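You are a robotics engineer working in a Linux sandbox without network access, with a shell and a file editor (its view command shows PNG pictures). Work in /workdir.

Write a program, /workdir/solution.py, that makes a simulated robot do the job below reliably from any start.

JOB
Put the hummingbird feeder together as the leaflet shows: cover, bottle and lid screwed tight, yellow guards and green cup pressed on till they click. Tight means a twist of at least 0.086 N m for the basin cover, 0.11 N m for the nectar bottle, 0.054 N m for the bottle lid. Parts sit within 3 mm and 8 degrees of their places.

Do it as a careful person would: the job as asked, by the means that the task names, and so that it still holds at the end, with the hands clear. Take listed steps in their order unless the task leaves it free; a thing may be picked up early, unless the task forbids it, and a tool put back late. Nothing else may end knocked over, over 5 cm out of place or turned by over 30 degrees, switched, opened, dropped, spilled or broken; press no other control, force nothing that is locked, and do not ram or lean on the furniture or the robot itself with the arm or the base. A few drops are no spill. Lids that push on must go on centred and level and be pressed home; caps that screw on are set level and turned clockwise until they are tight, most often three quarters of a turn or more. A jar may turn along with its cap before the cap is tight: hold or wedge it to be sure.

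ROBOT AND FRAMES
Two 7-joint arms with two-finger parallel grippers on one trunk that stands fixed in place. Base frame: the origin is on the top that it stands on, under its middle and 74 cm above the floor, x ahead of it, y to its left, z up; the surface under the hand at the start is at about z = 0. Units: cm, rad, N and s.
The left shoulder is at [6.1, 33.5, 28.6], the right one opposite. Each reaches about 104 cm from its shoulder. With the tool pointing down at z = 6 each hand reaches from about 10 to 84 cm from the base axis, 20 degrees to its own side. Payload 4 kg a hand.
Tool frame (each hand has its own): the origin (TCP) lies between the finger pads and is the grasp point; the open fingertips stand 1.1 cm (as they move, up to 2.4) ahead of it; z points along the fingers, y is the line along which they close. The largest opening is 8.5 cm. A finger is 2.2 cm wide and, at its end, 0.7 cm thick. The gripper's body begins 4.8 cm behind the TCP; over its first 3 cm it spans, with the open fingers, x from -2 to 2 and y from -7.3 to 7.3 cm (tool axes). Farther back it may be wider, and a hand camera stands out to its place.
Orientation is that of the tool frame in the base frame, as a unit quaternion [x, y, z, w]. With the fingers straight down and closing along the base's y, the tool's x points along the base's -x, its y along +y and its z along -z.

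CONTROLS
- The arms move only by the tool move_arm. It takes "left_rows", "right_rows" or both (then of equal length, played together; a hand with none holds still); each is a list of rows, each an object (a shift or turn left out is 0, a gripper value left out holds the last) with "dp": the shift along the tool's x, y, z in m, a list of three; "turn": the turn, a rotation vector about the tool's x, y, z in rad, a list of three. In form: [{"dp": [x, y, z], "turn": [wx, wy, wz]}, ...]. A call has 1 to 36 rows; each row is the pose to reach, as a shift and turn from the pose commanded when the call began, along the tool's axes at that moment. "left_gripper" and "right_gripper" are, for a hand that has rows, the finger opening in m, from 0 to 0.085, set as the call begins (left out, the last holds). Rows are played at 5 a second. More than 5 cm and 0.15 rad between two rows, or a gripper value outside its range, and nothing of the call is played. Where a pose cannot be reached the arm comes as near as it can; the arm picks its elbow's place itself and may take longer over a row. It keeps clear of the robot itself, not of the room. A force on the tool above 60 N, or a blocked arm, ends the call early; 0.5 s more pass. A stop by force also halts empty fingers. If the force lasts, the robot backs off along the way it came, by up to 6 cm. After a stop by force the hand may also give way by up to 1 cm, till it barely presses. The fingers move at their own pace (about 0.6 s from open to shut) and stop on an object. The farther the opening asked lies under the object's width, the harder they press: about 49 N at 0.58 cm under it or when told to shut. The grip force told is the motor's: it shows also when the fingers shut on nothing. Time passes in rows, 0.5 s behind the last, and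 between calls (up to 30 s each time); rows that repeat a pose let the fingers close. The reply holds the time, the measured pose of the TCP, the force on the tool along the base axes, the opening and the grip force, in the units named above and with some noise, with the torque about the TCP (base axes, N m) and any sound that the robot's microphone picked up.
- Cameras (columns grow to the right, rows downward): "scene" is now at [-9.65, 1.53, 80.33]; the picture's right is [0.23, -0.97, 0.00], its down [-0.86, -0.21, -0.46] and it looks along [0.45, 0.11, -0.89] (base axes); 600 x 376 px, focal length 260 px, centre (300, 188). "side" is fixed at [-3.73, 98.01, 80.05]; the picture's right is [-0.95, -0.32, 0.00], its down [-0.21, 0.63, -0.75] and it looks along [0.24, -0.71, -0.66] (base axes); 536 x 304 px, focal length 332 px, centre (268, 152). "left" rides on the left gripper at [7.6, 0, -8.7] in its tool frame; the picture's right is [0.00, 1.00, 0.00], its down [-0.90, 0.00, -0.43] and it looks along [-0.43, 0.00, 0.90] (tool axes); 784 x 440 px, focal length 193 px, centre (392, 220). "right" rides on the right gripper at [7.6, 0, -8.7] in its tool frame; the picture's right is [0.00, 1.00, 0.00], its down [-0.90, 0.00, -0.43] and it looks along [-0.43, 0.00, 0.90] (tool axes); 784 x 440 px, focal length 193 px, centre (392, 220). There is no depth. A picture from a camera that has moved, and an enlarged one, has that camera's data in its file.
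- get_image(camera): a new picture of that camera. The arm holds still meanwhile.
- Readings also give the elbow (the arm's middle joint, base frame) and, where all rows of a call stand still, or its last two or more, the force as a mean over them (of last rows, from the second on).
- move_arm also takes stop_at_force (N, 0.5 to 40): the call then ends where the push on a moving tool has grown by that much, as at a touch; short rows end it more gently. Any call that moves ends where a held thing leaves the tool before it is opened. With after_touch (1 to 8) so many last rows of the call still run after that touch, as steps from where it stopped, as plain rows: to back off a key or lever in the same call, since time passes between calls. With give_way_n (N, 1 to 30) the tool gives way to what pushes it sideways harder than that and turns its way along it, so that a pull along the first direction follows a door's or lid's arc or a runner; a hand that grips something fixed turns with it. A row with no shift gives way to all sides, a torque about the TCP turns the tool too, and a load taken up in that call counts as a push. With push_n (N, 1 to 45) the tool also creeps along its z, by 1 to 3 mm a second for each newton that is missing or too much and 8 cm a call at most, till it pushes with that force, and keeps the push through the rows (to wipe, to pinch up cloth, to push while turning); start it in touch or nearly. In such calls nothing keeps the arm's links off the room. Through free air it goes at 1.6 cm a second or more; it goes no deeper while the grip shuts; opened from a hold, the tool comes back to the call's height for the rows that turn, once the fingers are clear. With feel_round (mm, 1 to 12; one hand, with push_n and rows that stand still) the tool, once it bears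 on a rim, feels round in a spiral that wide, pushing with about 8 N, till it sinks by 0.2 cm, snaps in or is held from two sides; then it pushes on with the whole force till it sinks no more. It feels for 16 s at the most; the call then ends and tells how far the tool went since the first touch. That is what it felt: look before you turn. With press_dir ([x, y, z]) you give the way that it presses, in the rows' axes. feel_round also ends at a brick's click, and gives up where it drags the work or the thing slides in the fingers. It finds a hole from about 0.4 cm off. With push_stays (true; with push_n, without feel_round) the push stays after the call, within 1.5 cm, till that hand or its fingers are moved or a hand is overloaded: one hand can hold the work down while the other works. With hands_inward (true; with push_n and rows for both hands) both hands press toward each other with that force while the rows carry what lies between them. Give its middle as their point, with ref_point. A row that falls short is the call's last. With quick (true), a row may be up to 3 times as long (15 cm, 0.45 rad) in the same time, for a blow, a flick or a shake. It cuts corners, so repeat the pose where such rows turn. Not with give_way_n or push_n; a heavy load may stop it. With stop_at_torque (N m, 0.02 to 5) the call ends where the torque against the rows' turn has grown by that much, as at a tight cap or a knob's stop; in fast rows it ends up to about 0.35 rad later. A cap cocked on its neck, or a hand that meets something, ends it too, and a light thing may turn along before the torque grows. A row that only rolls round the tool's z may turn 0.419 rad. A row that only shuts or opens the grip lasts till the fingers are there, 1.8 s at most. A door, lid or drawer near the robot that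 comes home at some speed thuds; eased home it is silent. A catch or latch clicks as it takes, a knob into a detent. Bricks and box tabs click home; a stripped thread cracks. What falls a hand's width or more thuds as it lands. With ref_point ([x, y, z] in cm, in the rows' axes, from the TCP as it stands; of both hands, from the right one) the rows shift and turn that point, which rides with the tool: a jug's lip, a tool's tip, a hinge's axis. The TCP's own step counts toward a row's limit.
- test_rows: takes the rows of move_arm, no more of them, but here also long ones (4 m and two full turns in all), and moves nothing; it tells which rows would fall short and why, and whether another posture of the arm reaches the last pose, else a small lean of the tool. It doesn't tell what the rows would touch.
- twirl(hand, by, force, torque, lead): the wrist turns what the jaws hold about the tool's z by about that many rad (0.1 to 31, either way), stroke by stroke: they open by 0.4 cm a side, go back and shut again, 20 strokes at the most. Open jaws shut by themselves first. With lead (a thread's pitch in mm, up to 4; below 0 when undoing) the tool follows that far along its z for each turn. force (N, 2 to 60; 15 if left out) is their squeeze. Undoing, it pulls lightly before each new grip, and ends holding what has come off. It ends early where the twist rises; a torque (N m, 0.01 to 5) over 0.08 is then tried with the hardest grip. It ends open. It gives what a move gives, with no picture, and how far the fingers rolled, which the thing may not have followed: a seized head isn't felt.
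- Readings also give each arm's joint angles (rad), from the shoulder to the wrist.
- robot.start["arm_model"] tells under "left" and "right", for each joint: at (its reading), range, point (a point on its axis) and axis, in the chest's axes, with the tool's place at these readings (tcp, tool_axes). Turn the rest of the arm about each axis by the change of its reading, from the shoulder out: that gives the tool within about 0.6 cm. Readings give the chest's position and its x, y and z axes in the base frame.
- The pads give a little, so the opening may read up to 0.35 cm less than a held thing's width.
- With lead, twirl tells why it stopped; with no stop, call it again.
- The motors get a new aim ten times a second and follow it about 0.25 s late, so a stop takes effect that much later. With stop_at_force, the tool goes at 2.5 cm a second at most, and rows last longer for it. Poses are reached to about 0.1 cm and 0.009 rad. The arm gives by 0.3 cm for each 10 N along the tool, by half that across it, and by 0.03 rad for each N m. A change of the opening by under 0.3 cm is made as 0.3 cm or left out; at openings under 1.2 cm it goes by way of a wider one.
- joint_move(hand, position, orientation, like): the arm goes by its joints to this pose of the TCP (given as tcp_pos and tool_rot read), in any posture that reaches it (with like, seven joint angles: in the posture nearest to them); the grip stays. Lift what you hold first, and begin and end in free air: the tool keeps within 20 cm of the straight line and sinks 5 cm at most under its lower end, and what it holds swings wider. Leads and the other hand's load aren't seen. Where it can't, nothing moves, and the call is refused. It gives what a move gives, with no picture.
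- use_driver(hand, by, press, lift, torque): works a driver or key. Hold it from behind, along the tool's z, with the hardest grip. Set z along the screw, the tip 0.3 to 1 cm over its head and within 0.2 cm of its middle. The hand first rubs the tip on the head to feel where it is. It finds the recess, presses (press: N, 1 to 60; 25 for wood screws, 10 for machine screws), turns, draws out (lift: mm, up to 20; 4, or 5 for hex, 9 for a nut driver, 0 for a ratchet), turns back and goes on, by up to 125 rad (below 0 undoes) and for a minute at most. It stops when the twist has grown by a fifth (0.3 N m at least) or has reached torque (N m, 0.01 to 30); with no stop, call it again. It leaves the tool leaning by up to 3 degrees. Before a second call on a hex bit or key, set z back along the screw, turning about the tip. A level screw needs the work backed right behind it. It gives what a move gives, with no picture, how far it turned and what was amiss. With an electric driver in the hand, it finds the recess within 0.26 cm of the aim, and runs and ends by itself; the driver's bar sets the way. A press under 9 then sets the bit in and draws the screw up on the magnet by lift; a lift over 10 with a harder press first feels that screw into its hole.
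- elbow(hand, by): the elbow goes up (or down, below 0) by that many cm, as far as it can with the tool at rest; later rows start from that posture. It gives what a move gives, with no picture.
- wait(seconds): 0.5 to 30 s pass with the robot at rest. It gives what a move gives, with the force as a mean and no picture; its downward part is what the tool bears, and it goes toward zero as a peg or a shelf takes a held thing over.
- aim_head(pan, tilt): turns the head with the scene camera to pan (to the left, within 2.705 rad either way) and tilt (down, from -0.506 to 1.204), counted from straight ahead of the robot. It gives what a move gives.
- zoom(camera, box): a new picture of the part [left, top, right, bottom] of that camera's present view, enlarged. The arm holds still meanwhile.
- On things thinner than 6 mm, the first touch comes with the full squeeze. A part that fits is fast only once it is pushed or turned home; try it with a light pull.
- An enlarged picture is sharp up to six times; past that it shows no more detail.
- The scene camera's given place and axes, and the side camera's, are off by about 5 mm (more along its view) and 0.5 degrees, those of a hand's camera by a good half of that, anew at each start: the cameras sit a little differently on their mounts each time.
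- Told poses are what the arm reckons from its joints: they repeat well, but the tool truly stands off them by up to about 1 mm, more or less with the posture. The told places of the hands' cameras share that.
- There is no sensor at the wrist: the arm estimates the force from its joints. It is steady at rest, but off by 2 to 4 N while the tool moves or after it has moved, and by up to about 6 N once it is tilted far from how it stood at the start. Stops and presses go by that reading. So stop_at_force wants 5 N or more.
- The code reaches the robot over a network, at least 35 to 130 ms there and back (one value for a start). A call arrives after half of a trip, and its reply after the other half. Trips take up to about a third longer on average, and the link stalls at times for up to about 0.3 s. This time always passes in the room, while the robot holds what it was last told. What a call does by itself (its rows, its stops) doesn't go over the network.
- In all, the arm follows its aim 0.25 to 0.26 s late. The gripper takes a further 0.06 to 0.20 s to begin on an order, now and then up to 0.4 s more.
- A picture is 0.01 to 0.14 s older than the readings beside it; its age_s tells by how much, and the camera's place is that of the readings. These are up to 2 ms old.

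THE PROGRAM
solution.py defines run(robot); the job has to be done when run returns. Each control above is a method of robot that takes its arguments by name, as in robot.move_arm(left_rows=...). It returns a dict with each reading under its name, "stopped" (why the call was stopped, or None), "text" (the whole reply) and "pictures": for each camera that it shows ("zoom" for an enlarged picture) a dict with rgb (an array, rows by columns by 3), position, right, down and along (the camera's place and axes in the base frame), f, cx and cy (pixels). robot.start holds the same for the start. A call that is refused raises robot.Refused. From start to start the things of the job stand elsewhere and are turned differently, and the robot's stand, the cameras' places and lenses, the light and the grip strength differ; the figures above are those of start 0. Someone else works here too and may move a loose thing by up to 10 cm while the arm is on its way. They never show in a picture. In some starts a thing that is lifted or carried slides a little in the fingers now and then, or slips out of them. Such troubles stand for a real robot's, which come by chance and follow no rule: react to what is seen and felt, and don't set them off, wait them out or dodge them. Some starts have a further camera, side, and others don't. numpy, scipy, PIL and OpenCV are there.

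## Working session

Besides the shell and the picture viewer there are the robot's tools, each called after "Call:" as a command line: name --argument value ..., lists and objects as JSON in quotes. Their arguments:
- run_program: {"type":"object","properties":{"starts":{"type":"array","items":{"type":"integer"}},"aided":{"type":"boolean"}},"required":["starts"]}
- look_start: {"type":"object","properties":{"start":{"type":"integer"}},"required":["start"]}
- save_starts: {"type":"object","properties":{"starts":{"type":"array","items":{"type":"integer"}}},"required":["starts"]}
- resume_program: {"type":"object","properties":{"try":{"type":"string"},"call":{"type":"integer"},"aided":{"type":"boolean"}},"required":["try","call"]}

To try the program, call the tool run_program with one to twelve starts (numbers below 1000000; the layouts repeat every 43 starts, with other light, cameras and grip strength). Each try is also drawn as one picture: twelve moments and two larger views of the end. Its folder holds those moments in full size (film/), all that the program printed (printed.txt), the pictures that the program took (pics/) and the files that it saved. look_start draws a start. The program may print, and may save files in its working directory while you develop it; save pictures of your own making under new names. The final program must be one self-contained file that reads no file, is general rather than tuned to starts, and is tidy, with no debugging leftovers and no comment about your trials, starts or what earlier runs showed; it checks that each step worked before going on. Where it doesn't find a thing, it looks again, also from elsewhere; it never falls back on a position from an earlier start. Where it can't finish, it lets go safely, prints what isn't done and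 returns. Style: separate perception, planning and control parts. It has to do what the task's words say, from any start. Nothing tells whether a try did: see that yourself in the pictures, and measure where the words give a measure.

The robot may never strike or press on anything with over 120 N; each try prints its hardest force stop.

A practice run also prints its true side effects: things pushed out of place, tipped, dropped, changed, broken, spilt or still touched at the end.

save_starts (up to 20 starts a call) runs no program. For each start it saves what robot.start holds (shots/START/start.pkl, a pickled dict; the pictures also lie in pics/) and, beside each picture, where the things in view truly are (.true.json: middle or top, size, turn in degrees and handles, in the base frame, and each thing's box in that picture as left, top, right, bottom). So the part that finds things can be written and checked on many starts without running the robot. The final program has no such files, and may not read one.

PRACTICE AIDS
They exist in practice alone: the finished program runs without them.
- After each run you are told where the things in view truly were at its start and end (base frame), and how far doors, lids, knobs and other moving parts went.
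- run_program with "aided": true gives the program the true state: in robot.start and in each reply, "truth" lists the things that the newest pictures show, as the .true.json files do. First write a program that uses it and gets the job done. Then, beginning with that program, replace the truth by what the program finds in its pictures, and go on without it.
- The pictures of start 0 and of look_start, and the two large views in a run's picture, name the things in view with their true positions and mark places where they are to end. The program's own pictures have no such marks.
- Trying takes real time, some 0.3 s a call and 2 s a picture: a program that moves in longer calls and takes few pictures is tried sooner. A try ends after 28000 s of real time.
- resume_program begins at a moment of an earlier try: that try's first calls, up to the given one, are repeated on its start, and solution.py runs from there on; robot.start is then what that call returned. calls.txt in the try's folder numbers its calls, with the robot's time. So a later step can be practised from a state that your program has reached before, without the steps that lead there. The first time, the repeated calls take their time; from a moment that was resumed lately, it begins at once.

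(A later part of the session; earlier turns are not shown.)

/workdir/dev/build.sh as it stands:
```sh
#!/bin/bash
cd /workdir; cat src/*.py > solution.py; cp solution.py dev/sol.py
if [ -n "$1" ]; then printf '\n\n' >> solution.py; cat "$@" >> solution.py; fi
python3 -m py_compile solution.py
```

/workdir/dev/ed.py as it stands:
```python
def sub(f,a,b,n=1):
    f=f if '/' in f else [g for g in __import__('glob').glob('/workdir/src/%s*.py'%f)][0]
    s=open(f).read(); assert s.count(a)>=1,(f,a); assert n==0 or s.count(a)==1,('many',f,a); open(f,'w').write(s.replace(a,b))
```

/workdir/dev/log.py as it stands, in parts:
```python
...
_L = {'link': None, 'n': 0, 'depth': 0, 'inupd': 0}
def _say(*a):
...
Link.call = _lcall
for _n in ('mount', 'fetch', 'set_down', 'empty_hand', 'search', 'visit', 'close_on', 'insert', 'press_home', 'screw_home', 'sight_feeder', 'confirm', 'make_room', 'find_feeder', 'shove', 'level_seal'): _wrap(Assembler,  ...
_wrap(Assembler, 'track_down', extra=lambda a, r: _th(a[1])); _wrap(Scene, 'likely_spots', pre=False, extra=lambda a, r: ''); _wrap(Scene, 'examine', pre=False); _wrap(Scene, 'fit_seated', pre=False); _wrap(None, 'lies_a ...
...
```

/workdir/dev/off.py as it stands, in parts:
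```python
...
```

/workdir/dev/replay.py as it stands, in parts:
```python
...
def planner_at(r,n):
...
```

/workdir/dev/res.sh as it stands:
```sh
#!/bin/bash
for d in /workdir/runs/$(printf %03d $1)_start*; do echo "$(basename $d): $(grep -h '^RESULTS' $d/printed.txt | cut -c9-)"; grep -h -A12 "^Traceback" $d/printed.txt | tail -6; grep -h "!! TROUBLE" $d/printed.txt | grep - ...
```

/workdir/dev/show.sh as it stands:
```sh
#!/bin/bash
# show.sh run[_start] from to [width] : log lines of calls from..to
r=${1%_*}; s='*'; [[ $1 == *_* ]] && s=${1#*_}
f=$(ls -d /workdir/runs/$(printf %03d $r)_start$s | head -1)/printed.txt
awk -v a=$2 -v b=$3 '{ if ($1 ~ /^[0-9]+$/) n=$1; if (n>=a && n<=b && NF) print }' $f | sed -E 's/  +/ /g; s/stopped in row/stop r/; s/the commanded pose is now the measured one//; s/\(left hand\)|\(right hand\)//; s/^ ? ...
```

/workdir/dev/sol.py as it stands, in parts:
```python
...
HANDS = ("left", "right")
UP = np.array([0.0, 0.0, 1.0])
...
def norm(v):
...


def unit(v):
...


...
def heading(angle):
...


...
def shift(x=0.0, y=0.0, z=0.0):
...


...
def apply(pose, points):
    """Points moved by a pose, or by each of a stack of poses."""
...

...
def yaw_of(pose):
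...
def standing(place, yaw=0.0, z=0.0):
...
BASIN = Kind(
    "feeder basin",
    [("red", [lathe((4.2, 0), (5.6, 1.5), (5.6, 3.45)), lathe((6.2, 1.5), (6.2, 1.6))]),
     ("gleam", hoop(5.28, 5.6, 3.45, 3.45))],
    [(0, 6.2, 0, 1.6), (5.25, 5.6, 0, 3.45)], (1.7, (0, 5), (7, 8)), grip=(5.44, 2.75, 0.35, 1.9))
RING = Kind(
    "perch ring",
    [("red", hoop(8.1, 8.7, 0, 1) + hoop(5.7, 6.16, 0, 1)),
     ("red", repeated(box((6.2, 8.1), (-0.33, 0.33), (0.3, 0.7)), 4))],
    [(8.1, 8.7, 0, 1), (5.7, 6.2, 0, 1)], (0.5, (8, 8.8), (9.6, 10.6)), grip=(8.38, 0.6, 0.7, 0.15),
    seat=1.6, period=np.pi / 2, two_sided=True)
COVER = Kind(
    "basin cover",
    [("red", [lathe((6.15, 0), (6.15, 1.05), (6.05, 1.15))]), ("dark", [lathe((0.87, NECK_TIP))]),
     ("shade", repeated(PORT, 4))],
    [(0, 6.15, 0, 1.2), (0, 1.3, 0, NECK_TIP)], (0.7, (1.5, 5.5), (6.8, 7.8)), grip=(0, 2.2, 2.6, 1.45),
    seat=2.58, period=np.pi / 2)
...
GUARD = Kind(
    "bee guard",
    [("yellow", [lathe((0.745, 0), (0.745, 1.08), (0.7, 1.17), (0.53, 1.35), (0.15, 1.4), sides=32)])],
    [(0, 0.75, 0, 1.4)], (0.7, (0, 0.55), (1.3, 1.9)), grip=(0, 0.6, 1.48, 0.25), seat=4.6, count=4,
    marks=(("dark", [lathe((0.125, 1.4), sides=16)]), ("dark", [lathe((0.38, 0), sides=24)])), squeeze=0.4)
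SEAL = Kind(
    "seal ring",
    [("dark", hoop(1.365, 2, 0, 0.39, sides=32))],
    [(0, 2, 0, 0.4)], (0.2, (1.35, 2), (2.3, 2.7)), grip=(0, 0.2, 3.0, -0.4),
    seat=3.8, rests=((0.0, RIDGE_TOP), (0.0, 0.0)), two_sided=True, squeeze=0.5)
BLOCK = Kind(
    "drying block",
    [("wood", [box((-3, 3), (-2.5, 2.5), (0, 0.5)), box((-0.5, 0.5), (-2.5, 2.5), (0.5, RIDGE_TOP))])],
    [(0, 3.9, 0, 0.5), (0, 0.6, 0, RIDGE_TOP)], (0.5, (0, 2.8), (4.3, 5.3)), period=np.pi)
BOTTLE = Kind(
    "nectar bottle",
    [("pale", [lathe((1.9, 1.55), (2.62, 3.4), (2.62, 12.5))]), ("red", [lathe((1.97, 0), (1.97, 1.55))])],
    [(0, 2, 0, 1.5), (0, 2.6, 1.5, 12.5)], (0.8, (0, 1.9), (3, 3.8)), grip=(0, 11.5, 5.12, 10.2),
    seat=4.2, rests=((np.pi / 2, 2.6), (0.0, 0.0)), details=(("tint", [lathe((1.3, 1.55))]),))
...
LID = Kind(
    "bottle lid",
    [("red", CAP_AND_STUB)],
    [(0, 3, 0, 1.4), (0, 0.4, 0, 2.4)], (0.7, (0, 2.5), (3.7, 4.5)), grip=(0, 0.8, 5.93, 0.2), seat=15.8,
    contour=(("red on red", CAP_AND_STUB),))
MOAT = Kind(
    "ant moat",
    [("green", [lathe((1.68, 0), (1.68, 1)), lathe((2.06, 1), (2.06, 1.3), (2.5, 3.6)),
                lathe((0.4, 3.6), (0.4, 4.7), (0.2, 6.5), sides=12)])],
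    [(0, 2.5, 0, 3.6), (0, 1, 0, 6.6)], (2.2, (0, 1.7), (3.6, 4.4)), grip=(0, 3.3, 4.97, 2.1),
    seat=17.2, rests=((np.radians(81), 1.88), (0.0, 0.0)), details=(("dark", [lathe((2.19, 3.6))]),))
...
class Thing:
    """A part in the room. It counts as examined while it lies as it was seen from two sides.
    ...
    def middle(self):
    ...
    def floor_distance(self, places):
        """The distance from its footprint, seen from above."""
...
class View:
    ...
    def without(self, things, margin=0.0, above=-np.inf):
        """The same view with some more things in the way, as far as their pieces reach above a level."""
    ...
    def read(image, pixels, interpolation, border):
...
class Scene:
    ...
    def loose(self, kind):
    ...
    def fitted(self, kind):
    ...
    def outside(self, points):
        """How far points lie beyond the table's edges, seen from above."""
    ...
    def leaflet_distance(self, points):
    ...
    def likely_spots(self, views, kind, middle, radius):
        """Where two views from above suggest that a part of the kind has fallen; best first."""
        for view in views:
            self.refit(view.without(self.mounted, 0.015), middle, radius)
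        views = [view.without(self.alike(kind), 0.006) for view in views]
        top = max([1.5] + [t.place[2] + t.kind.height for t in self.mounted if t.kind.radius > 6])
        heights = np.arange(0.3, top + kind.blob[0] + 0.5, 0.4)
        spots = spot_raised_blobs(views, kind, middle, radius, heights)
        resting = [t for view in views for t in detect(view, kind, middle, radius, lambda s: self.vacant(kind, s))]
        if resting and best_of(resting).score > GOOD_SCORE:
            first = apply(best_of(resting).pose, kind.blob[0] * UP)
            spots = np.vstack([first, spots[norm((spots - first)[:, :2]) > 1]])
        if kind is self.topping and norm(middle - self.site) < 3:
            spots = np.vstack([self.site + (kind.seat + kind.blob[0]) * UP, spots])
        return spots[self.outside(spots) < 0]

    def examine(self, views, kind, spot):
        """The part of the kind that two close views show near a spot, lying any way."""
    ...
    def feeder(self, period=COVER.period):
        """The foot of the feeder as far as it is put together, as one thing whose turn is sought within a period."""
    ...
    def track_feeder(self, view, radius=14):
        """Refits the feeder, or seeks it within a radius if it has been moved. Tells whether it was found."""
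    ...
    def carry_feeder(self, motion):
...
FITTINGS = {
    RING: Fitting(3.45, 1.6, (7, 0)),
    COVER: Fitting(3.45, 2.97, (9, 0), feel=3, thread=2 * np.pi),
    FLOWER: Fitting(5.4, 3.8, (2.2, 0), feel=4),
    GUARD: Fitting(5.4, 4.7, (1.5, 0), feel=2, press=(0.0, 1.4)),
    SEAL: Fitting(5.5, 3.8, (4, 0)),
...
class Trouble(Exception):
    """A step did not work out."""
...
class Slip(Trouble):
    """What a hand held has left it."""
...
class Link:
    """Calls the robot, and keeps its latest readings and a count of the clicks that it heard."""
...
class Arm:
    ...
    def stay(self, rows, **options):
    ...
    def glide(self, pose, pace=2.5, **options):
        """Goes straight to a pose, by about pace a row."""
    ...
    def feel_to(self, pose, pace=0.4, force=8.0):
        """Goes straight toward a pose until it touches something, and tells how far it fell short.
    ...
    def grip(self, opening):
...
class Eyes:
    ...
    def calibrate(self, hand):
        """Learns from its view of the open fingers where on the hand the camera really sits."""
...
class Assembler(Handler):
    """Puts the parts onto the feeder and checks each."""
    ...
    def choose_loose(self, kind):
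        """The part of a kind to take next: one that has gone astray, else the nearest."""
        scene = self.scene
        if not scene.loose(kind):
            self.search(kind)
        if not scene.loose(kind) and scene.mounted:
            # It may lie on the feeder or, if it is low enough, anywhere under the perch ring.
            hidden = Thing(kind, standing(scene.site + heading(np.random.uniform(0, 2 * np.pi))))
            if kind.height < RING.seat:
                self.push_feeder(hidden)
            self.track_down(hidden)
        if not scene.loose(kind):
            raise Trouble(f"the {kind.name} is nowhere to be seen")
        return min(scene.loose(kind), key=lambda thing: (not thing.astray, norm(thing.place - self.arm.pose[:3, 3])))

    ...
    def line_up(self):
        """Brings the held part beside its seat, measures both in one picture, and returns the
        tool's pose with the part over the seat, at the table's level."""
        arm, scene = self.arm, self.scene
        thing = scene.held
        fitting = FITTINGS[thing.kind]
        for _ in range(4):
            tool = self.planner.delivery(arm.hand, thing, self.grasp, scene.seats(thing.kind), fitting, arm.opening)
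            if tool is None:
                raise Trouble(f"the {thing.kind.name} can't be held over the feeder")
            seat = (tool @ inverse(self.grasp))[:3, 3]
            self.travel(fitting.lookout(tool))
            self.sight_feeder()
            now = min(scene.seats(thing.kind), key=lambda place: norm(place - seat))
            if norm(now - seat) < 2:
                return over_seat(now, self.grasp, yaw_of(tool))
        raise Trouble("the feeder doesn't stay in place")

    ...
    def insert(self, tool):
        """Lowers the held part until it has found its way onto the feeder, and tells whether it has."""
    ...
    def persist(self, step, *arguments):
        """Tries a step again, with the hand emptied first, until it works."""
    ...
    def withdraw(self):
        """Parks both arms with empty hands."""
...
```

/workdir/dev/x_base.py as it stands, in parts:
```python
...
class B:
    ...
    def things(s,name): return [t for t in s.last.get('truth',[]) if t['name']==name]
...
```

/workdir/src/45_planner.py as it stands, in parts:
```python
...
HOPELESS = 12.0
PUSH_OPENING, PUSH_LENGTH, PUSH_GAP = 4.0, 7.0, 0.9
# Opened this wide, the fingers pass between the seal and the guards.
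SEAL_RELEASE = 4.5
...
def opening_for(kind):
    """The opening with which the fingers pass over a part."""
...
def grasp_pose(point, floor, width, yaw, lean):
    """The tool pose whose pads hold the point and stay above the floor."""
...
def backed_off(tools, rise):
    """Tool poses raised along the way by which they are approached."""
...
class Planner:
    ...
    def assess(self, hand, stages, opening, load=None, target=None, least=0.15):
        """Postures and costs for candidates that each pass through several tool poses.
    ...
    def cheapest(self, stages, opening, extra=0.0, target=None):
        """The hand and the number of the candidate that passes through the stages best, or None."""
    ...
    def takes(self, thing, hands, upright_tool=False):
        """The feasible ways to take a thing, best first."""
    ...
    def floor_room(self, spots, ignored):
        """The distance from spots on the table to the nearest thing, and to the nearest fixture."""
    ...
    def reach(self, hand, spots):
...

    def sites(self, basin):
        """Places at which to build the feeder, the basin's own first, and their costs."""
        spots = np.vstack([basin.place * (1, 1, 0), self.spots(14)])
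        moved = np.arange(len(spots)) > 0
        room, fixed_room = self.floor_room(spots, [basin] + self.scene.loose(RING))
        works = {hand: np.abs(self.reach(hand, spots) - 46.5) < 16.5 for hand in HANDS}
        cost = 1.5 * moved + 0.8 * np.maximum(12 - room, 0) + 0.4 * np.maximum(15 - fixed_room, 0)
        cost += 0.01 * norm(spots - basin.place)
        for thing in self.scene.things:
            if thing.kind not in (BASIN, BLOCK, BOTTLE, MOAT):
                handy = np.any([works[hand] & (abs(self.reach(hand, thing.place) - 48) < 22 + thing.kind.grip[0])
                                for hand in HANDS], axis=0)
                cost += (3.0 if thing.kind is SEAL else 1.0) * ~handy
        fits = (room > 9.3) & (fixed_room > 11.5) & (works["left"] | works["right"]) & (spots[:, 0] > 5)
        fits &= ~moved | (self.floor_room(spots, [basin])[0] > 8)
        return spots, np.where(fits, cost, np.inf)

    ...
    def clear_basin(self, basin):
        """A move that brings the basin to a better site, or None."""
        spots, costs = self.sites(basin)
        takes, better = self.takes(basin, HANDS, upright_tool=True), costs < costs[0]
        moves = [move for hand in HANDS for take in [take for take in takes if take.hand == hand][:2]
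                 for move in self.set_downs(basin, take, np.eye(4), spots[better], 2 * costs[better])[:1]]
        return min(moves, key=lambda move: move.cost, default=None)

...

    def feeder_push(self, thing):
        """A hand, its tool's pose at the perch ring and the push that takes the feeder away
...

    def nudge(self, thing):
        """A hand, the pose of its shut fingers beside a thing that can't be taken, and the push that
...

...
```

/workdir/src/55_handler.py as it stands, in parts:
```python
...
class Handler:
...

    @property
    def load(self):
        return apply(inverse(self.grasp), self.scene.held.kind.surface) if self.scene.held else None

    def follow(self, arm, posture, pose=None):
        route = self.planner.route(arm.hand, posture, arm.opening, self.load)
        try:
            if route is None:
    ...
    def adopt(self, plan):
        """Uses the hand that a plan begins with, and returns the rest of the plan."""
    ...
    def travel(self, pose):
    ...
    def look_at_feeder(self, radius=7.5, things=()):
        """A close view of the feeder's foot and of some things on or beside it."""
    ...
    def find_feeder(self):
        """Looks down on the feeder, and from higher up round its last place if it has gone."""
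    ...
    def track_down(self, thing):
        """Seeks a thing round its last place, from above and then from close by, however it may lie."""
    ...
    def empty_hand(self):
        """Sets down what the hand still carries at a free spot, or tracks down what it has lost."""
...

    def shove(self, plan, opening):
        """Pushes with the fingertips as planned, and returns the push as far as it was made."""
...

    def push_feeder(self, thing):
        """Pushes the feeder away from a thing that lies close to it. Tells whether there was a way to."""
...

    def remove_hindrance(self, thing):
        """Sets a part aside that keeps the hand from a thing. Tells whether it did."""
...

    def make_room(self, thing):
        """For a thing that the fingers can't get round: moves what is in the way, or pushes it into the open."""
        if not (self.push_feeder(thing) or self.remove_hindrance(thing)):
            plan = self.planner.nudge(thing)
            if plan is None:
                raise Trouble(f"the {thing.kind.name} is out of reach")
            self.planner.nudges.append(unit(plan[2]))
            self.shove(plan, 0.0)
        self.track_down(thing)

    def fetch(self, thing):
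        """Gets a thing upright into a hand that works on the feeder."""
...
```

```bash
cd /workdir && cat > /tmp/e2.py <<'EOF'
import sys,re; sys.path.insert(0,"dev")
from ed import sub
# scene
sub('35', '''        return spots[self.outside(spots) < 0]

    def examine''', '''        return spots[(self.outside(spots) < 0) & (self.leaflet_distance(spots) > 1.5)]

    def examine''')
sub('35', '''    @property
    def topping(self):''', '''    @property
    def handle(self):
        """The topmost part that is screwed on, by which the feeder can be lifted; or None."""
        return next((t for t in self.mounted[::-1] if t.kind in (COVER, BOTTLE, LID)), None)

    @property
    def topping(self):''')
# planner
s=open('src/45_planner.py').read()
a=s.index('    def feeder_push(self, thing):'); b=s.index('    def nudge(self, thing):')
s=s[:a]+'''    def feeder_move(self, place, gap):
        """A hand, the pose in which it holds the feeder, and the shift to a site that is at least a gap
        away from a place; or None. On the way the feeder passes over the low parts."""
        scene, handle = self.scene, self.scene.handle
        if handle is None:
            return None
        spots, costs = self.sites(scene.mounted)
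        offsets = spots - scene.site
        low = [t for t in scene.things if t in scene.mounted or apply(t.pose, t.kind.surface)[:, 2].max() < FEEDER_LIFT - 0.4]
        room = np.array([np.minimum(*self.floor_room(scene.site + share * offsets, low)) for share in np.linspace(0, 1, 9)])
        clear = np.all(room > np.minimum(RING.radius + 1, room[0] - 0.1), axis=0) & (norm((spots - place)[:, :2]) > gap)
        costs = np.where(clear, costs + 0.1 * norm(offsets), np.inf)
        chosen = [i for i in np.argsort(costs)[:40] if np.isfinite(costs[i])]
        plans = []
        for move in self.takes(handle, HANDS, upright_tool=True) * bool(chosen):
            tool = shift(z=SEAL.height * (handle.kind is COVER)) @ handle.pose @ move.grasp
            stages = [np.array([shift(*share * offsets[i] + rise * UP) @ tool for i in chosen])
                      for share, rise in ((0, FEEDER_LIFT), (0.5, FEEDER_LIFT), (1, FEEDER_LIFT), (1, 0))]
            total = move.cost + costs[chosen] + self.assess(move.hand, stages, opening_for(handle.kind), target=handle)[1]
            plans.append((total.min(), move.hand, tool, offsets[chosen[total.argmin()]]))
        best = min(plans, key=lambda plan: plan[0], default=(np.inf,))
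        return best[1:] if np.isfinite(best[0]) else None

'''+s[b:]
open('src/45_planner.py','w').write(s)
sub('45', 'PUSH_OPENING, PUSH_LENGTH, PUSH_GAP = 4.0, 7.0, 0.9\n', 'PUSH_LENGTH, PUSH_GAP, FEEDER_LIFT = 7.0, 0.9, 3.6\n')
sub('45', '''    def sites(self, basin):
        """Places at which to build the feeder, the basin's own first, and their costs."""
        spots = np.vstack([basin.place * (1, 1, 0), self.spots(14)])
        moved = np.arange(len(spots)) > 0
        room, fixed_room = self.floor_room(spots, [basin] + self.scene.loose(RING))
''', '''    def sites(self, feeder):
        """Places at which to build on the parts of the feeder, their present one first, and their costs."""
        spots = np.vstack([feeder[0].place * (1, 1, 0), self.spots(14)])
        moved = np.arange(len(spots)) > 0
        room, fixed_room = self.floor_room(spots, feeder + self.scene.loose(RING))
''')
sub('45', '''        cost += 0.01 * norm(spots - basin.place)
        for thing in self.scene.things:
            if thing.kind not in (BASIN, BLOCK, BOTTLE, MOAT):''', '''        cost += 0.01 * norm(spots - spots[0])
        for thing in self.scene.things:
            if thing not in feeder and thing.kind not in (BLOCK, BOTTLE, MOAT):''')
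sub('45', 'self.floor_room(spots, [basin])[0] > 8)', 'self.floor_room(spots, feeder)[0] > 8)')
sub('45', 'spots, costs = self.sites(basin)', 'spots, costs = self.sites([basin])')
# handler
s=open('src/55_handler.py').read()
a=s.index('    def shove(self, plan, opening):'); b=s.index('    def remove_hindrance(self, thing):')
s=s[:a]+'''    def move_feeder(self, place, gap):
        """Carries the feeder, low over the table, to a site at least a gap away from a place.
        Tells whether there was a way to."""
        plan = self.planner.feeder_move(place, gap)
        if plan is None:
            return False
        tool, offset = self.adopt(plan)
        arm, scene, site = self.arm, self.scene, self.scene.site
        arm.grip(opening_for(scene.handle.kind))
        self.travel(shift(z=6) @ tool)
        self.eyes.calibrate(arm.hand)
        if scene.track_feeder(self.look_at_feeder().without(scene.tower)) and norm(scene.site - site) < 2:
            goal, tool = shift(*offset) @ tool, shift(*scene.site - site) @ tool
            arm.glide(shift(z=6) @ tool)
            if arm.feel_to(tool, 0.4, 10) < 0.35:
                arm.stay(6, opening=scene.handle.kind.grip[2] - scene.handle.kind.squeeze)
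                if not (arm.glide(shift(z=FEEDER_LIFT) @ tool, 0.8) or arm.glide(shift(z=FEEDER_LIFT) @ goal, 1.2)):
                    arm.feel_to(goal)
                scene.carry_feeder(shift(*(arm.pose - tool)[:2, 3]))
                arm.grip(opening_for(scene.handle.kind))
            arm.glide(backed_off(arm.pose, 6), 1.2)
        self.find_feeder()
        return True

    def nudge(self, thing):
        """Pushes a thing into the open with the shut fingers. Tells whether there was a way to."""
        plan = self.planner.nudge(thing)
        if plan is None:
            return False
        start, push = self.adopt(plan)
        arm = self.arm
        self.planner.nudges.append(unit(push))
        arm.grip(0.0)
        self.travel(backed_off(start, 5))
        if arm.feel_to(start) < 0.4:
            arm.feel_to(shift(*push) @ start)
            arm.glide(shift(*-unit(push)) @ arm.pose)
        arm.glide(backed_off(arm.pose, 8))
        return True

'''+s[b:]
a=s.index('    def make_room(self, thing):'); b=s.index('    def fetch(self, thing):')
s=s[:a]+'''    def make_room(self, thing):
        """For a thing that the fingers can't get round: moves what is in the way, or pushes it into the open."""
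        crowded = self.scene.mounted and thing.middle[2] < RING.seat + 0.5 and thing.floor_distance(self.scene.site) < RING.radius + 4
        gap = RING.radius + max(thing.kind.radius, thing.kind.height / 2) + 6
        helped = crowded and self.move_feeder(thing.middle, gap) or self.remove_hindrance(thing) or self.nudge(thing)
        self.track_down(thing)
        if not helped:
            raise Trouble(f"the {thing.kind.name} is out of reach")

'''+s[b:]
open('src/55_handler.py','w').write(s)
# job
sub('60', '''            hidden = Thing(kind, standing(scene.site + heading(np.random.uniform(0, 2 * np.pi))))
            if kind.height < RING.seat:
                self.push_feeder(hidden)
            self.track_down(hidden)
''', '''            before = scene.site
            if kind.height < RING.seat:
                self.move_feeder(before, 2 * RING.radius + 1)
            self.track_down(Thing(kind, standing((before + scene.site) / 2)))
''')
sub('60', '''            if tool is None:
                raise Trouble(f"the {thing.kind.name} can't be held over the feeder")
''', '''            if tool is None:
                self.empty_hand()
                self.move_feeder(scene.site, 6)
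                raise Trouble(f"the {thing.kind.name} can't be held over the feeder")
''')
EOF
python3 /tmp/e2.py && sed -i "s/'shove', /'move_feeder', 'nudge', /" dev/log.py && dev/build.sh dev/log.py && grep -n "PUSH_OPENING\|push_feeder\|shove" src/*.py; cat > /tmp/b.py <<'EOF'
import sys,time; sys.path.insert(0,'dev')
from replay import *
for r,n,place,gap in (('75_213',258,(65.7,-12.2,1),16.2),('75_213',258,None,18.4),('75_221',214,(23.6,23.5,1),16.2),('75_221',214,None,18.4),('75_221',304,None,6),('75_212',370,None,18.4),('75_212',400,None,18.4),('75_212',440,None,18.4),('75_212',490,None,18.4),('75_216',300,None,18.4),('75_222',300,None,18.4),('75_217',400,None,18.4),('75_220',200,None,18.4)):
    P,sc,d=planner_at(r,n); sc.held=None; t=time.time()
    p=P.feeder_move(sc.site if place is None else np.array(place),gap)
    print(r,n,len(sc.mounted),sc.site.round(),p and (p[0],p[1][:3,3].round(1),round(np.degrees(yaw_of(p[1]))),p[2].round()),round(time.time()-t,1))
EOF
python3 /tmp/b.py
```

```text
75_213 258 6 [60. -7. -0.] ('right', array([60. , -7.5,  7.4]), 122, array([-8.,  5.,  0.])) 7.3
75_213 258 6 [60. -7. -0.] ('right', array([60. , -7.5,  7.4]), 122, array([-22.,  17.,   0.])) 7.3
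75_221 214 6 [19. 18.  0.] ('right', array([18.8, 17.7,  7.4]), 103, array([  3., -16.,   0.])) 4.7
75_221 214 6 [19. 18.  0.] ('right', array([18.8, 17.7,  7.4]), 103, array([  5., -18.,   0.])) 5.0
75_221 304 6 [-0. 18.  0.] ('right', array([-0.1, 18.1,  7.4]), -29, array([ 56., -16.,   0.])) 2.1
75_212 370 11 [ 26. -10.   0.] ('right', array([ 26.3, -10.2,   7.4]), -159, array([-14.,  26.,   0.])) 2.2
75_212 400 11 [ 26. -10.   0.] ('left', array([ 26.2, -10.2,   7.4]), 21, array([14., 12.,  0.])) 3.5
75_212 440 12 [ 26. -10.   0.] None 0.2
75_212 490 14 [ 27. -11.   0.] ('right', array([ 26.6, -10.5,  18.5]), 143, array([11., 15.,  0.])) 4.9
75_216 300 9 [ 48. -20.   0.] None 12.1
75_222 300 7 [56.  4.  0.] ('right', array([56.5,  3.9,  7.4]), 94, array([-36.,  10.,   0.])) 10.7
75_217 400 7 [ 34. -23.   0.] ('right', array([ 34.2, -23.3,   7.4]), -50, array([18., -7.,  0.])) 11.1
75_220 200 8 [34. 21.  0.] ('right', array([34.4, 21. ,  7.4]), -38, array([-10., -17.,   0.])) 8.2
```

```bash
cd /workdir && cat > /tmp/e3.py <<'EOF'
import sys,re; sys.path.insert(0,"dev")
s=open('src/45_planner.py').read()
a=s.index('        costs = np.where(clear, costs + 0.1 * norm(offsets), np.inf)'); b=s.index('    def nudge(self, thing):')
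s=s[:a]+'''        clear &= np.any([np.abs(self.reach(hand, spots) - 46.5) < 20 for hand in self.site_hands], axis=0)
        costs = np.where(clear, costs + 0.12 * norm(offsets), np.inf)
        # On the cover's neck the fingertips stay above the seal.
        _, height, width, floor = handle.kind.grip
        floor += SEAL.height * (handle.kind is COVER)
        yaws, chosen = (np.ravel(grid) for grid in np.meshgrid(np.arange(8) * np.pi / 4, np.argsort(costs)[:30]))
        tools = np.array([handle.pose @ grasp_pose(height * UP, floor, width, yaw, 0) for yaw in yaws])
        stages = [np.array([shift(*share * offset + rise * UP) for offset in offsets[chosen]]) @ tools
                  for share, rise in ((0, 6), (0, 0), (0.5, FEEDER_LIFT), (1, FEEDER_LIFT), (1, 0))]
        choice = self.cheapest(stages, opening_for(handle.kind), costs[chosen], handle)
        return choice and (choice[0], tools[choice[1]], offsets[chosen[choice[1]]])

'''+s[b:]
open('src/45_planner.py','w').write(s)
EOF
python3 /tmp/e3.py && dev/build.sh dev/log.py && python3 /tmp/b.py
```

```text
75_213 258 6 [60. -7. -0.] ('right', array([60. , -7.5,  6.8]), 122, array([-8.,  5.,  0.])) 0.4
75_213 258 6 [60. -7. -0.] ('right', array([60. , -7.5,  6.8]), 122, array([-22.,  17.,   0.])) 0.3
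75_221 214 6 [19. 18.  0.] ('right', array([18.8, 17.7,  6.8]), 103, array([  1., -12.,   0.])) 0.5
75_221 214 6 [19. 18.  0.] ('right', array([18.8, 17.7,  6.8]), 103, array([  5., -18.,   0.])) 0.5
75_221 304 6 [-0. 18.  0.] ('right', array([-0.1, 18.1,  6.8]), -29, array([ 56., -16.,   0.])) 0.7
75_212 370 11 [ 26. -10.   0.] ('right', array([ 26.3, -10.2,   6.8]), -159, array([-14.,  26.,   0.])) 0.7
75_212 400 11 [ 26. -10.   0.] ('left', array([ 26.2, -10.2,   6.8]), 21, array([14., 12.,  0.])) 0.7
75_212 440 12 [ 26. -10.   0.] None 0.7
75_212 490 14 [ 27. -11.   0.] ('right', array([ 26.6, -10.5,  17.9]), 128, array([11., 15.,  0.])) 0.3
75_216 300 9 [ 48. -20.   0.] None 0.6
75_222 300 7 [56.  4.  0.] ('right', array([56.5,  3.9,  6.8]), 94, array([-36.,  10.,   0.])) 0.5
75_217 400 7 [ 34. -23.   0.] ('right', array([ 34.2, -23.3,   6.8]), -50, array([18., -7.,  0.])) 0.7
75_220 200 8 [34. 21.  0.] ('right', array([34.4, 21. ,  6.8]), -38, array([-10., -17.,   0.])) 0.5
```

```bash
cd /workdir && cat > /tmp/c.py <<'EOF'
import sys,time; sys.path.insert(0,'dev')
from replay import *
for r,n in (('75_212',440),('75_216',300),('75_216',420),('75_222',450),('75_217',560),('75_220',410)):
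    P,sc,d=planner_at(r,n); h=sc.held
    if h: sc.things.remove(h)
    sc.held=None
    spots,costs=P.sites(sc.mounted)
    print(r,n,h and h.kind.name,len(sc.mounted),sc.site.round(),np.isfinite(costs).sum(),[(t.kind.name[-5:],t.middle.round().tolist()) for t in sc.things if t not in sc.mounted])
    for gap in (6,14,18.4):
        p=P.feeder_move(sc.site,gap); print('  ',gap,p and (p[0],round(np.degrees(yaw_of(p[1]))),p[2].round()))
EOF
python3 /tmp/c.py
```

```text
75_212 440 None 12 [ 26. -10.   0.] 251 [('e lid', [42.0, -34.0, 1.0]), ('ottle', [26.0, -11.0, 10.0]), (' moat', [28.0, 15.0, 2.0]), ('block', [42.0, -22.0, 1.0])]
   6 None
   14 None
   18.4 None
75_216 300 None 9 [ 48. -20.   0.] 216 [('e lid', [31.0, 1.0, 1.0]), ('ottle', [26.0, -15.0, 3.0]), (' moat', [53.0, -4.0, 2.0]), ('block', [43.0, 16.0, 1.0]), (' ring', [43.0, 16.0, 2.0]), ('guard', [46.0, -16.0, 5.0]), ('guard', [17.0, 16.0, 1.0])]
   6 ('right', -65, array([ 4., -6.,  0.]))
   14 None
   18.4 None
75_216 420 nectar bottle 12 [ 48. -20.   0.] 388 [('e lid', [31.0, 1.0, 1.0]), (' moat', [52.0, -4.0, 2.0]), ('block', [43.0, 16.0, 1.0])]
   6 ('right', 160, array([-6., -0.,  0.]))
   14 ('right', 160, array([-14.,  -0.,   0.]))
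   18.4 ('right', 160, array([-18.,   4.,   0.]))
75_222 450 nectar bottle 12 [57.  4.  0.] 388 [('e lid', [40.0, 18.0, 1.0]), (' moat', [49.0, -17.0, 2.0]), ('block', [39.0, 3.0, 1.0])]
   6 ('left', 47, array([ 1., -6.,  0.]))
   14 ('left', 47, array([-23., -16.,   0.]))
   18.4 ('left', 47, array([-23., -16.,   0.]))
75_217 560 nectar bottle 12 [ 34. -24.   0.] 467 [('e lid', [46.0, 18.0, 1.0]), (' moat', [48.0, -1.0, 2.0]), ('block', [39.0, 6.0, 1.0])]
   6 ('left', -6, array([-2.,  6.,  0.]))
   14 ('left', -6, array([-10.,  10.,   0.]))
   18.4 ('left', -6, array([18.,  6.,  0.]))
75_220 410 bottle lid 13 [35. 21.  0.] 595 [(' moat', [7.0, -9.0, 2.0]), ('block', [40.0, 2.0, 1.0])]
   6 None
   14 None
   18.4 None
```

```bash
cd /workdir && cat > dev/e_gap.py <<'EOF'

_D = {'done': set(), 'events': []}
_sf = Assembler.sight_feeder
def _dsf(self):
    t = self.scene.held; key = (t.kind.name, len(self.scene.fitted(t.kind)))
    if key in (('port flower', 0), ('port flower', 1), ('port flower', 3), ('bee guard', 1)) and key not in _D['done']:
        _D['done'].add(key); arm = self.arm; arm.carrying = False
        if t.kind is GUARD: arm.glide(arm.pose @ shift(x=-1.3))
        arm.stay(2, opening=arm.opening + 0.8); _say('DROP', key); _D['events'].append(_L['n'])
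        raise Slip('forced')
    return _sf(self)
Assembler.sight_feeder = _dsf
def _run(robot):
    A = Assembler(Link(robot)); out = []
    try:
        A.persist(A.begin); A.persist(A.place_basin)
        for kind in FITTINGS:
            while len(A.scene.fitted(kind)) < kind.count:
                A.persist(A.mount, kind)
                if FITTINGS[kind].press: A.persist(A.press_home)
                if _D['events']: out.append('%s %d+%d' % (kind.name[-6:], _D['events'][0], _L['n'] - _D['events'][0])); _D['events'] = []
            if kind in (SEAL, BOTTLE, LID):
                s = A.scene.site; r = A.persist(A.move_feeder, s, 10); out.append('move %s %s %.0f' % (kind.name[-4:], r, norm(A.scene.site - s)))
        A.withdraw()
    except Trouble as e: out.append('FAIL %s' % e)
    finally: print('RESULTS', '; '.join(out))
EOF
dev/build.sh dev/log.py dev/e_gap.py
```

```text
(no output)
```

Call:
run_program --starts '[213,221,214,216]' --aided true

```text
start 213: the program ran to its end; ended at 1956 s after 1589 calls; force stops 0; side effects: none; picture: runs/076_start213/film.png
truly, at the start (base frame, cm): feeder basin middle [60.2, -8.0, 1.7], turned 143.0 degrees; perch ring middle [70.5, 21.0, 0.5], turned 168.0 degrees; port flower middle [29.6, 15.7, 0.4], turned 57.0 degrees; port flower middle [61.1, 5.5, 0.4], turned -128.0 degrees; port flower middle [31.1, -4.0, 0.4], turned -83.0 degrees; port flower middle [32.3, 8.3, 0.4], turned -3.0 degrees; seal ring middle [40.4, -15.5, 1.5], turned -178.0 degrees; basin cover middle [91.4, -5.4, 1.5], turned 87.0 degrees; bee guard middle [38.2, -24.6, 0.7], turned -63.0 degrees; bee guard middle [36.8, -4.9, 0.7], turned -58.0 degrees; bee guard middle [40.5, -2.7, 0.7], turned 133.0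 degrees; bee guard middle [17.9, -0.7, 0.7], turned -123.0 degrees; nectar bottle middle [18.2, -10.1, 2.6], turned 116.0 degrees; bottle lid middle [53.1, 11.5, 1.2], turned -80.0 degrees; ant moat middle [5.9, -9.8, 2.4], turned 119.0 degrees; leaflet middle [74.6, -31.8, 13.3], turned -177.0 degrees
truly, at the end (base frame, cm): feeder basin middle [34.0, 9.9, 1.7], turned 85.0 degrees; perch ring middle [34.1, 9.9, 2.1], turned -176.0 degrees; port flower middle [61.6, -1.1, 1.4], turned -25.0 degrees; port flower middle [30.5, 12.5, 4.2], turned 97.0 degrees; port flower middle [31.3, 6.4, 4.2], turned 76.0 degrees; port flower middle [37.5, 7.2, 4.2], turned 28.0 degrees; seal ring middle [40.4, -15.5, 1.5], turned -178.0 degrees; basin cover middle [34.0, 9.9, 4.0], turned -38.0 degrees; bee guard middle [38.2, -24.6, 0.7], turned -63.0 degrees; bee guard middle [36.8, -4.9, 0.7], turned -58.0 degrees; bee guard middle [40.5, -2.7, 0.7], turned 133.0 degrees; bee guard middle [17.9, -0.7, 0.7], turned -123.0 degrees; nectar bottle middle [18.2, -10.1, 2.6], turned 116.0 degrees; bottle lid middle [53.1, 11.5, 1.2], turned -80.0 degrees; ant moat middle [5.9, -9.8, 2.4], turned 119.0 degrees; drying block middle [40.4, -15.5, 0.7], turned -178.0 degrees

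1589 1955.6    < examine flower [24.35 13.15] z1.87 y-22 t90.0 s0.13 TRUE [30.5, 12.5] y97.0 t180 z[3.8, 4.6]  
1589 1955.6    !! TROUBLE track_down the port flower is not where it was
RESULTS flower 162+28; flower 219+31; FAIL the port flower is not where it was
                                                                                                                                                                                                                                                                                                                                                                                                                                                                                                                                                                                                                                                                                                                                                                                                                                                                                                                                                                                                                                                                                                                                                                                                                                                                                                                                                                                                                                                                                                                                                                                                                                                                                                                                                                                                                                                                                                                                                                                                                                                                                                                                                                                                                        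                                                                
END calls 1589 t 1955.6 mounted 6

start 221: the program ran to its end; ended at 2824 s after 2116 calls; force stops 0; side effects: none; picture: runs/076_start221/film.png
truly, at the start (base frame, cm): feeder basin middle [18.8, 18.0, 1.7], turned 68.0 degrees; perch ring middle [24.0, 41.8, 0.5], turned 8.0 degrees; port flower middle [30.6, -2.3, 0.4], turned 59.0 degrees; port flower middle [22.6, -14.4, 0.4], turned -86.0 degrees; port flower middle [50.8, 4.5, 0.4], turned 124.0 degrees; port flower middle [54.4, -17.8, 0.4], turned -172.0 degrees; seal ring middle [40.5, -6.8, 1.5], turned -58.0 degrees; basin cover middle [20.0, 60.6, 1.5], turned 92.0 degrees; bee guard middle [52.1, -32.6, 0.7], turned 67.0 degrees; bee guard middle [32.4, 10.6, 0.7], turned 111.0 degrees; bee guard middle [42.5, 3.5, 0.7], turned 91.0 degrees; bee guard middle [51.9, -11.1, 0.7], turned 44.0 degrees; nectar bottle middle [27.2, -27.5, 2.6], turned -75.0 degrees; bottle lid middle [42.1, 11.8, 1.2], turned -4.0 degrees; ant moat middle [37.8, -34.0, 2.4], turned 167.0 degrees; leaflet middle [60.3, 33.9, 13.3], turned -92.0 degrees
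truly, at the end (base frame, cm): feeder basin middle [30.1, 18.0, 1.7], turned -26.0 degrees; perch ring middle [30.0, 18.1, 2.1], turned -81.0 degrees; port flower middle [29.9, 22.4, 4.2], turned -109.0 degrees; port flower middle [34.4, 18.2, 4.2], turned -15.0 degrees; port flower middle [30.2, 13.7, 4.2], turned 63.0 degrees; port flower middle [25.7, 18.0, 4.2], turned -137.0 degrees; seal ring middle [30.1, 18.1, 4.0], turned -134.0 degrees; basin cover middle [30.1, 18.0, 4.0], turned 91.0 degrees; bee guard middle [34.5, 18.1, 5.3], turned -81.0 degrees; bee guard middle [30.2, 13.6, 5.3], turned 38.0 degrees; bee guard middle [30.0, 22.4, 5.3], turned -72.0 degrees; nectar bottle middle [30.1, 18.0, 10.4], turned -138.0 degrees; bottle lid middle [30.1, 18.0, 17.0], turned 123.0 degrees; ant moat middle [30.1, 18.0, 20.5], turned -157.0 degrees
t 0.80 
2115 2818.1  > empty_hand
2116 2823.7    . r J  [32.72, -7.88, 76.14] F [3.0, -0.2, 2.2] Tz 0.14 w 6.35 g 0.0 q3,7 -0.066 -0.005 
RESULTS flower 109+44; flower 178+119; flower 1676+78;  guard 1794+75; move ring True 10; move ttle True 0; move  lid True 10
                                                                                                                                                                                                                                                                                                                                                                                                                                                                                                                                                                                                                                                                                                                                                                                                                                                                                                                                                                                                                                                                                                                                                                                                                                                                                                                  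                                                                                                                                                                                                                                                                                                                                                                                                                                                                                                                                                                                                                                                                                                                                                                                                                                                                                                                                                                      
END calls 2116 t 2823.7 mounted 15

start 214: the program ran to its end; ended at 529 s after 338 calls; force stops 0; side effects: none; picture: runs/076_start214/film.png
truly, at the start (base frame, cm): feeder basin middle [49.8, 2.8, 1.7], turned 180.0 degrees; perch ring middle [71.6, 3.6, 0.5], turned -102.0 degrees; port flower middle [51.8, -15.6, 0.4], turned -37.0 degrees; port flower middle [21.8, 5.8, 0.4], turned -26.0 degrees; port flower middle [25.2, -8.2, 0.4], turned 15.0 degrees; port flower middle [12.6, -25.6, 0.4], turned 115.0 degrees; seal ring middle [37.0, -3.9, 1.5], turned 147.0 degrees; basin cover middle [92.1, 7.6, 1.5], turned -178.0 degrees; bee guard middle [50.0, -9.2, 0.7], turned -16.0 degrees; bee guard middle [33.4, -28.5, 0.7], turned 15.0 degrees; bee guard middle [19.6, -15.4, 0.7], turned 8.0 degrees;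 nectar bottle middle [19.3, 18.8, 2.6], turned 89.0 degrees; bottle lid middle [37.5, 22.0, 1.2], turned -25.0 degrees; ant moat middle [16.4, -5.5, 2.4], turned -148.0 degrees; drying block middle [37.0, -3.9, 0.7], turned 147.0 degrees; leaflet middle [72.1, -32.1, 13.3], turned -179.0 degrees
truly, at the end (base frame, cm): feeder basin middle [49.9, 2.6, 1.7], turned 126.0 degrees; perch ring middle [49.9, 2.6, 2.1], turned -111.0 degrees; port flower middle [45.4, 8.3, 1.4], turned 61.0 degrees; port flower middle [40.3, -6.3, 0.4], turned -114.0 degrees; port flower middle [47.6, 6.3, 4.2], turned 20.0 degrees; port flower middle [12.6, -25.6, 0.4], turned 115.0 degrees; seal ring middle [36.3, -3.5, 1.5], turned 143.0 degrees; basin cover middle [49.9, 2.6, 4.0], turned 122.0 degrees; bee guard middle [50.0, -9.2, 0.7], turned -16.0 degrees; bee guard middle [11.6, 11.9, 0.7], turned 27.0 degrees; nectar bottle middle [19.3, 18.8, 2.6], turned 89.0 degrees; bottle lid middle [37.5, 22.0, 1.2], turned -25.0 degrees; ant moat middle [16.4, -5.5, 2.4], turned -148.0 degrees; drying block middle [36.6, -3.5, 0.7], turned 147.0 degrees; leaflet middle [72.1, -32.1, 13.3], turned -179.0 degrees
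8]  
 338  529.1     < track_down None flower [40.3  -6.38] z0.00 y66 t0.0 s1.77 TRUE [40.3, -6.3] y-114.0 t0 z[0.0, 0.8] (2.0s cpu)
 338  529.1     !! TROUBLE close_on the fingers missed the port flower
RESULTS flower 111+40; FAIL the fingers missed the port flower
                                                                                                                                                                                                                                                                                                                                                                                                                                                                                                                                                                                                                                                                                                                                                                                                                                                                                                                                                                                                                                                                                                                                                                                                                                                                                                                                                                                                                                                                                                                                                                                                                                                                                                                                                                                                                                                                                                                                                                                                                                                                                                                                                                                                                     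                                                                   
END calls 338 t 529.1 mounted 4

start 216: the program ran to its end; ended at 1974 s after 1333 calls; force stops 0; side effects: none; picture: runs/076_start216/film.png
truly, at the start (base frame, cm): feeder basin middle [18.5, 26.9, 1.7], turned -90.0 degrees; perch ring middle [30.0, 46.5, 0.5], turned 177.0 degrees; port flower middle [15.8, -11.4, 0.4], turned 163.0 degrees; port flower middle [34.7, 31.3, 0.4], turned 170.0 degrees; port flower middle [29.4, 20.1, 0.4], turned -73.0 degrees; port flower middle [35.6, 20.8, 0.4], turned -107.0 degrees; seal ring middle [43.1, 15.9, 1.5], turned -85.0 degrees; basin cover middle [20.5, 72.0, 1.5], turned 7.0 degrees; bee guard middle [17.0, 15.7, 0.7], turned -97.0 degrees; bee guard middle [34.7, -24.5, 0.7], turned -31.0 degrees; bee guard middle [34.1, 15.0, 0.7], turned 42.0 degrees; bee guard middle [35.5, -15.6, 0.7], turned 68.0 degrees; nectar bottle middle [25.9, -15.4, 2.6], turned 157.0 degrees; bottle lid middle [31.4, 0.6, 1.2], turned -135.0 degrees; ant moat middle [52.3, -3.9, 2.4], turned -120.0 degrees; leaflet middle [55.2, 50.6, 13.3], turned -98.0 degrees
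truly, at the end (base frame, cm): feeder basin middle [26.3, 16.1, 1.7], turned -178.0 degrees; perch ring middle [26.2, 16.2, 2.1], turned 65.0 degrees; port flower middle [30.2, 18.0, 4.2], turned -76.0 degrees; port flower middle [24.4, 20.0, 4.2], turned 72.0 degrees; port flower middle [28.1, 12.1, 4.2], turned -141.0 degrees; port flower middle [22.4, 14.3, 4.2], turned -154.0 degrees; seal ring middle [26.3, 16.1, 4.0], turned -111.0 degrees; basin cover middle [26.3, 16.1, 4.0], turned 115.0 degrees; bee guard middle [30.3, 18.0, 5.3], turned -174.0 degrees; bee guard middle [24.4, 20.1, 5.3], turned -65.0 degrees; bee guard middle [28.2, 12.1, 5.3], turned 113.0 degrees; nectar bottle middle [26.3, 16.1, 10.4], turned -75.0 degrees; bottle lid middle [26.3, 16.1, 17.0], turned -60.0 degrees; ant moat middle [26.3, 16.1, 20.5], turned -91.0 degrees
st 0.78 
1332 1969.3  > empty_hand
1333 1973.7    . r J  [32.73, -7.97, 76.12] F [-1.2, -0.8, 0.7] Tz 0.03 w 6.4 g 0.0 q3,7 -0.054 -0.002 
RESULTS flower 106+30; flower 146+81; flower 270+539;  guard 850+35; move ring True 10; move ttle True 10; move  lid True 10
                                                                                                                                                                                                                                                                                                                                                                                                                                                                                                                                                                                                                                                                                                                                                                                                                                                                                                                                                                                                                                                                                                                                                                                                                                                                                                                 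                                                                                                                                                                                                                                                                                                                                                                                                                                                                                                                                                                                                                                                                                                                                                                                                                                                                                                                                                                       
END calls 1333 t 1973.7 mounted 15
```

```bash
cd /workdir && mkdir -p dev/bak/src_076 && cp src/*.py dev/bak/src_076/ && dev/res.sh 76 1100; f() { dev/show.sh $1 $2 $3 150 | grep -E 'DROP|TROUBLE|examine|move_feeder|nudge|> search|likely|close_on' | cut -c1-135; }; echo 214; f 76_214 150 340 | head -50
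```

```text
076_start213: flower 162+28; flower 219+31; FAIL the port flower is not where it was
95 the fingers missed the basin cover|198 what the right hand held slipped out of it|326 the port flower is not where it was|
076_start214: flower 111+40; FAIL the fingers missed the port flower
134 the port flower is not where it was|191 the fingers missed the port flower|
076_start216: flower 106+30; flower 146+81; flower 270+539;  guard 850+35; move ring True 10; move ttle True 10; move  lid True 10
295 the port flower is not where it was|861 the bee guard is not where it was|
076_start221: flower 109+44; flower 178+119; flower 1676+78;  guard 1794+75; move ring True 10; move ttle True 0; move  lid True 10
138 the port flower is not where it was|
214
154 > close_on flower [21.9 5.82] z0.00 y-26 t0.0 s1.77 TRUE [21.8,5.8] y-26.0 t0 z[0.0,0.8] P([0. 0. 2.48] y120)
161 DROP (port flower,1)
161 !! TROUBLE line_up forced
168 < likely_spots [[40.2,-5.9,1.1],[55.6,11.3,1.1],[58.6,3.3,4.3],[41.2,-2.3,5.9]] (1.1s cpu)
172 < examine flower [40.22 -5.9 ] z0.40 y-117 t15.2 s0.77 TRUE [40.2,-5.8] y-116.0 t14 z[0.0,1.5] 
175 > close_on flower [40.22 -5.9 ] z0.40 y-117 t15.2 s1.77 TRUE [40.2,-5.8] y-116.0 t14 z[0.0,1.5] P([ 0. -0. 2.78] y60)
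187 < likely_spots [[40.1,-5.8,1.1],[41.1,-1.6,3.9],[42.1,-5.2,5.9],[38.1,15.6,2.3]] (1.1s cpu)
191 < examine flower [40.11 -5.96] z0.46 y5 t14.9 s0.82 TRUE [40.1,-5.9] y-117.0 t14 z[0.0,1.5] 
191 !! TROUBLE close_on the fingers missed the port flower
193 > close_on flower [40.11 -5.96] z0.46 y5 t14.9 s1.77 TRUE [40.1,-5.9] y-117.0 t14 z[0.0,1.5] P([0. 0. 2.78] y-0)
205 < likely_spots [[40.5,-6.4,0.7],[52.4,2.3,1.5],[55.2,-4.1,4.3],[50.4,3.1,5.5]] (1.1s cpu)
209 < examine flower [40.41 -6.23] z0.40 y-51 t13.1 s0.76 TRUE [40.4,-6.2] y-111.0 t12 z[0.0,1.4] 
209 !! TROUBLE close_on the fingers missed the port flower
211 > close_on flower [40.41 -6.23] z0.40 y-51 t13.1 s1.77 TRUE [40.4,-6.2] y-111.0 t12 z[0.0,1.4] P([0. 0. 2.78] y120)
223 < likely_spots [[39.9,-5.9,1.1],[49.9,3.1,5.9],[52.7,2.7,1.9],[41.9,8.5,2.3]] (1.1s cpu)
227 < examine flower [39.95 -6.09] z0.48 y10 t14.9 s0.80 TRUE [39.9,-6.0] y-112.0 t14 z[0.0,1.5] 
227 !! TROUBLE close_on the fingers missed the port flower
230 > close_on flower [39.95 -6.09] z0.48 y10 t14.9 s1.77 TRUE [39.9,-6.0] y-112.0 t14 z[0.0,1.5] P([0. 0. 2.78] y-60)
242 < likely_spots [[40.0,-6.0,1.1],[59.8,-0.2,1.9],[56.4,-3.2,6.3],[41.2,-3.4,5.9]] (1.1s cpu)
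246 < examine flower [39.93 -6.08] z0.37 y127 t13.7 s0.79 TRUE [39.9,-6.0] y-112.0 t14 z[0.0,1.5] 
246 !! TROUBLE close_on the fingers missed the port flower
248 > close_on flower [39.93 -6.08] z0.37 y127 t13.7 s1.77 TRUE [39.9,-6.0] y-112.0 t14 z[0.0,1.5] P([0. 0. 2.78] y-120)
260 < likely_spots [[40.1,-5.9,0.7],[55.2,-4.0,4.7],[52.4,2.2,1.5],[50.4,3.0,5.5]] (1.1s cpu)
264 < examine flower [39.96 -5.79] z0.38 y13 t13.9 s0.71 TRUE [39.9,-5.8] y-108.0 t13 z[-0.1,1.5] 
264 !! TROUBLE close_on the fingers missed the port flower
267 > close_on flower [39.96 -5.79] z0.38 y13 t13.9 s1.77 TRUE [39.9,-5.8] y-108.0 t13 z[-0.1,1.5] P([ 0. -0. 2.78] y-60)
279 < likely_spots [[39.8,-5.9,0.7],[59.7,0.1,2.3],[58.7,-1.1,3.5],[56.5,-2.9,6.3]] (1.1s cpu)
283 < examine flower [39.75 -6.03] z0.39 y68 t13.3 s0.83 TRUE [39.8,-6.0] y-112.0 t12 z[0.0,1.4] 
283 !! TROUBLE close_on the fingers missed the port flower
285 > close_on flower [39.75 -6.03] z0.39 y68 t13.3 s1.77 TRUE [39.8,-6.0] y-112.0 t12 z[0.0,1.4] P([ 0. -0. 2.78] y-60)
297 < likely_spots [[39.9,-6.3,0.7],[52.4,2.5,1.5],[53.6,-5.5,4.3],[50.0,2.7,6.3]] (1.1s cpu)
301 < examine flower [39.79 -6.17] z0.43 y-52 t13.5 s0.77 TRUE [39.8,-6.1] y-112.0 t12 z[0.0,1.4] 
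301 !! TROUBLE close_on the fingers missed the port flower
304 > close_on flower [39.79 -6.17] z0.43 y-52 t13.5 s1.77 TRUE [39.8,-6.1] y-112.0 t12 z[0.0,1.4] P([0. 0. 2.78] y0)
316 < likely_spots [[40.2,-5.8,0.7],[59.3,-0.5,2.7],[56.5,-3.1,6.3],[41.3,-3.1,5.5]] (1.1s cpu)
320 < examine flower [40.13 -5.85] z0.36 y66 t0.0 s0.71 TRUE [40.1,-5.7] y-114.0 t12 z[0.0,1.4] 
320 !! TROUBLE close_on the fingers missed the port flower
322 > close_on flower [40.13 -5.85] z0.36 y66 t0.0 s1.77 TRUE [40.1,-5.7] y-114.0 t12 z[0.0,1.4] P([-0. 0. 2.78] y-60)
334 < likely_spots [[40.3,-6.5,0.7],[54.4,-5.0,4.7],[53.2,-5.8,4.7],[39.0,15.2,5.5]] (1.1s cpu)
338 < examine flower [40.3 -6.38] z0.00 y66 t0.0 s0.72 TRUE [40.3,-6.3] y-114.0 t0 z[0.0,0.8] 
338 !! TROUBLE close_on the fingers missed the port flower
```

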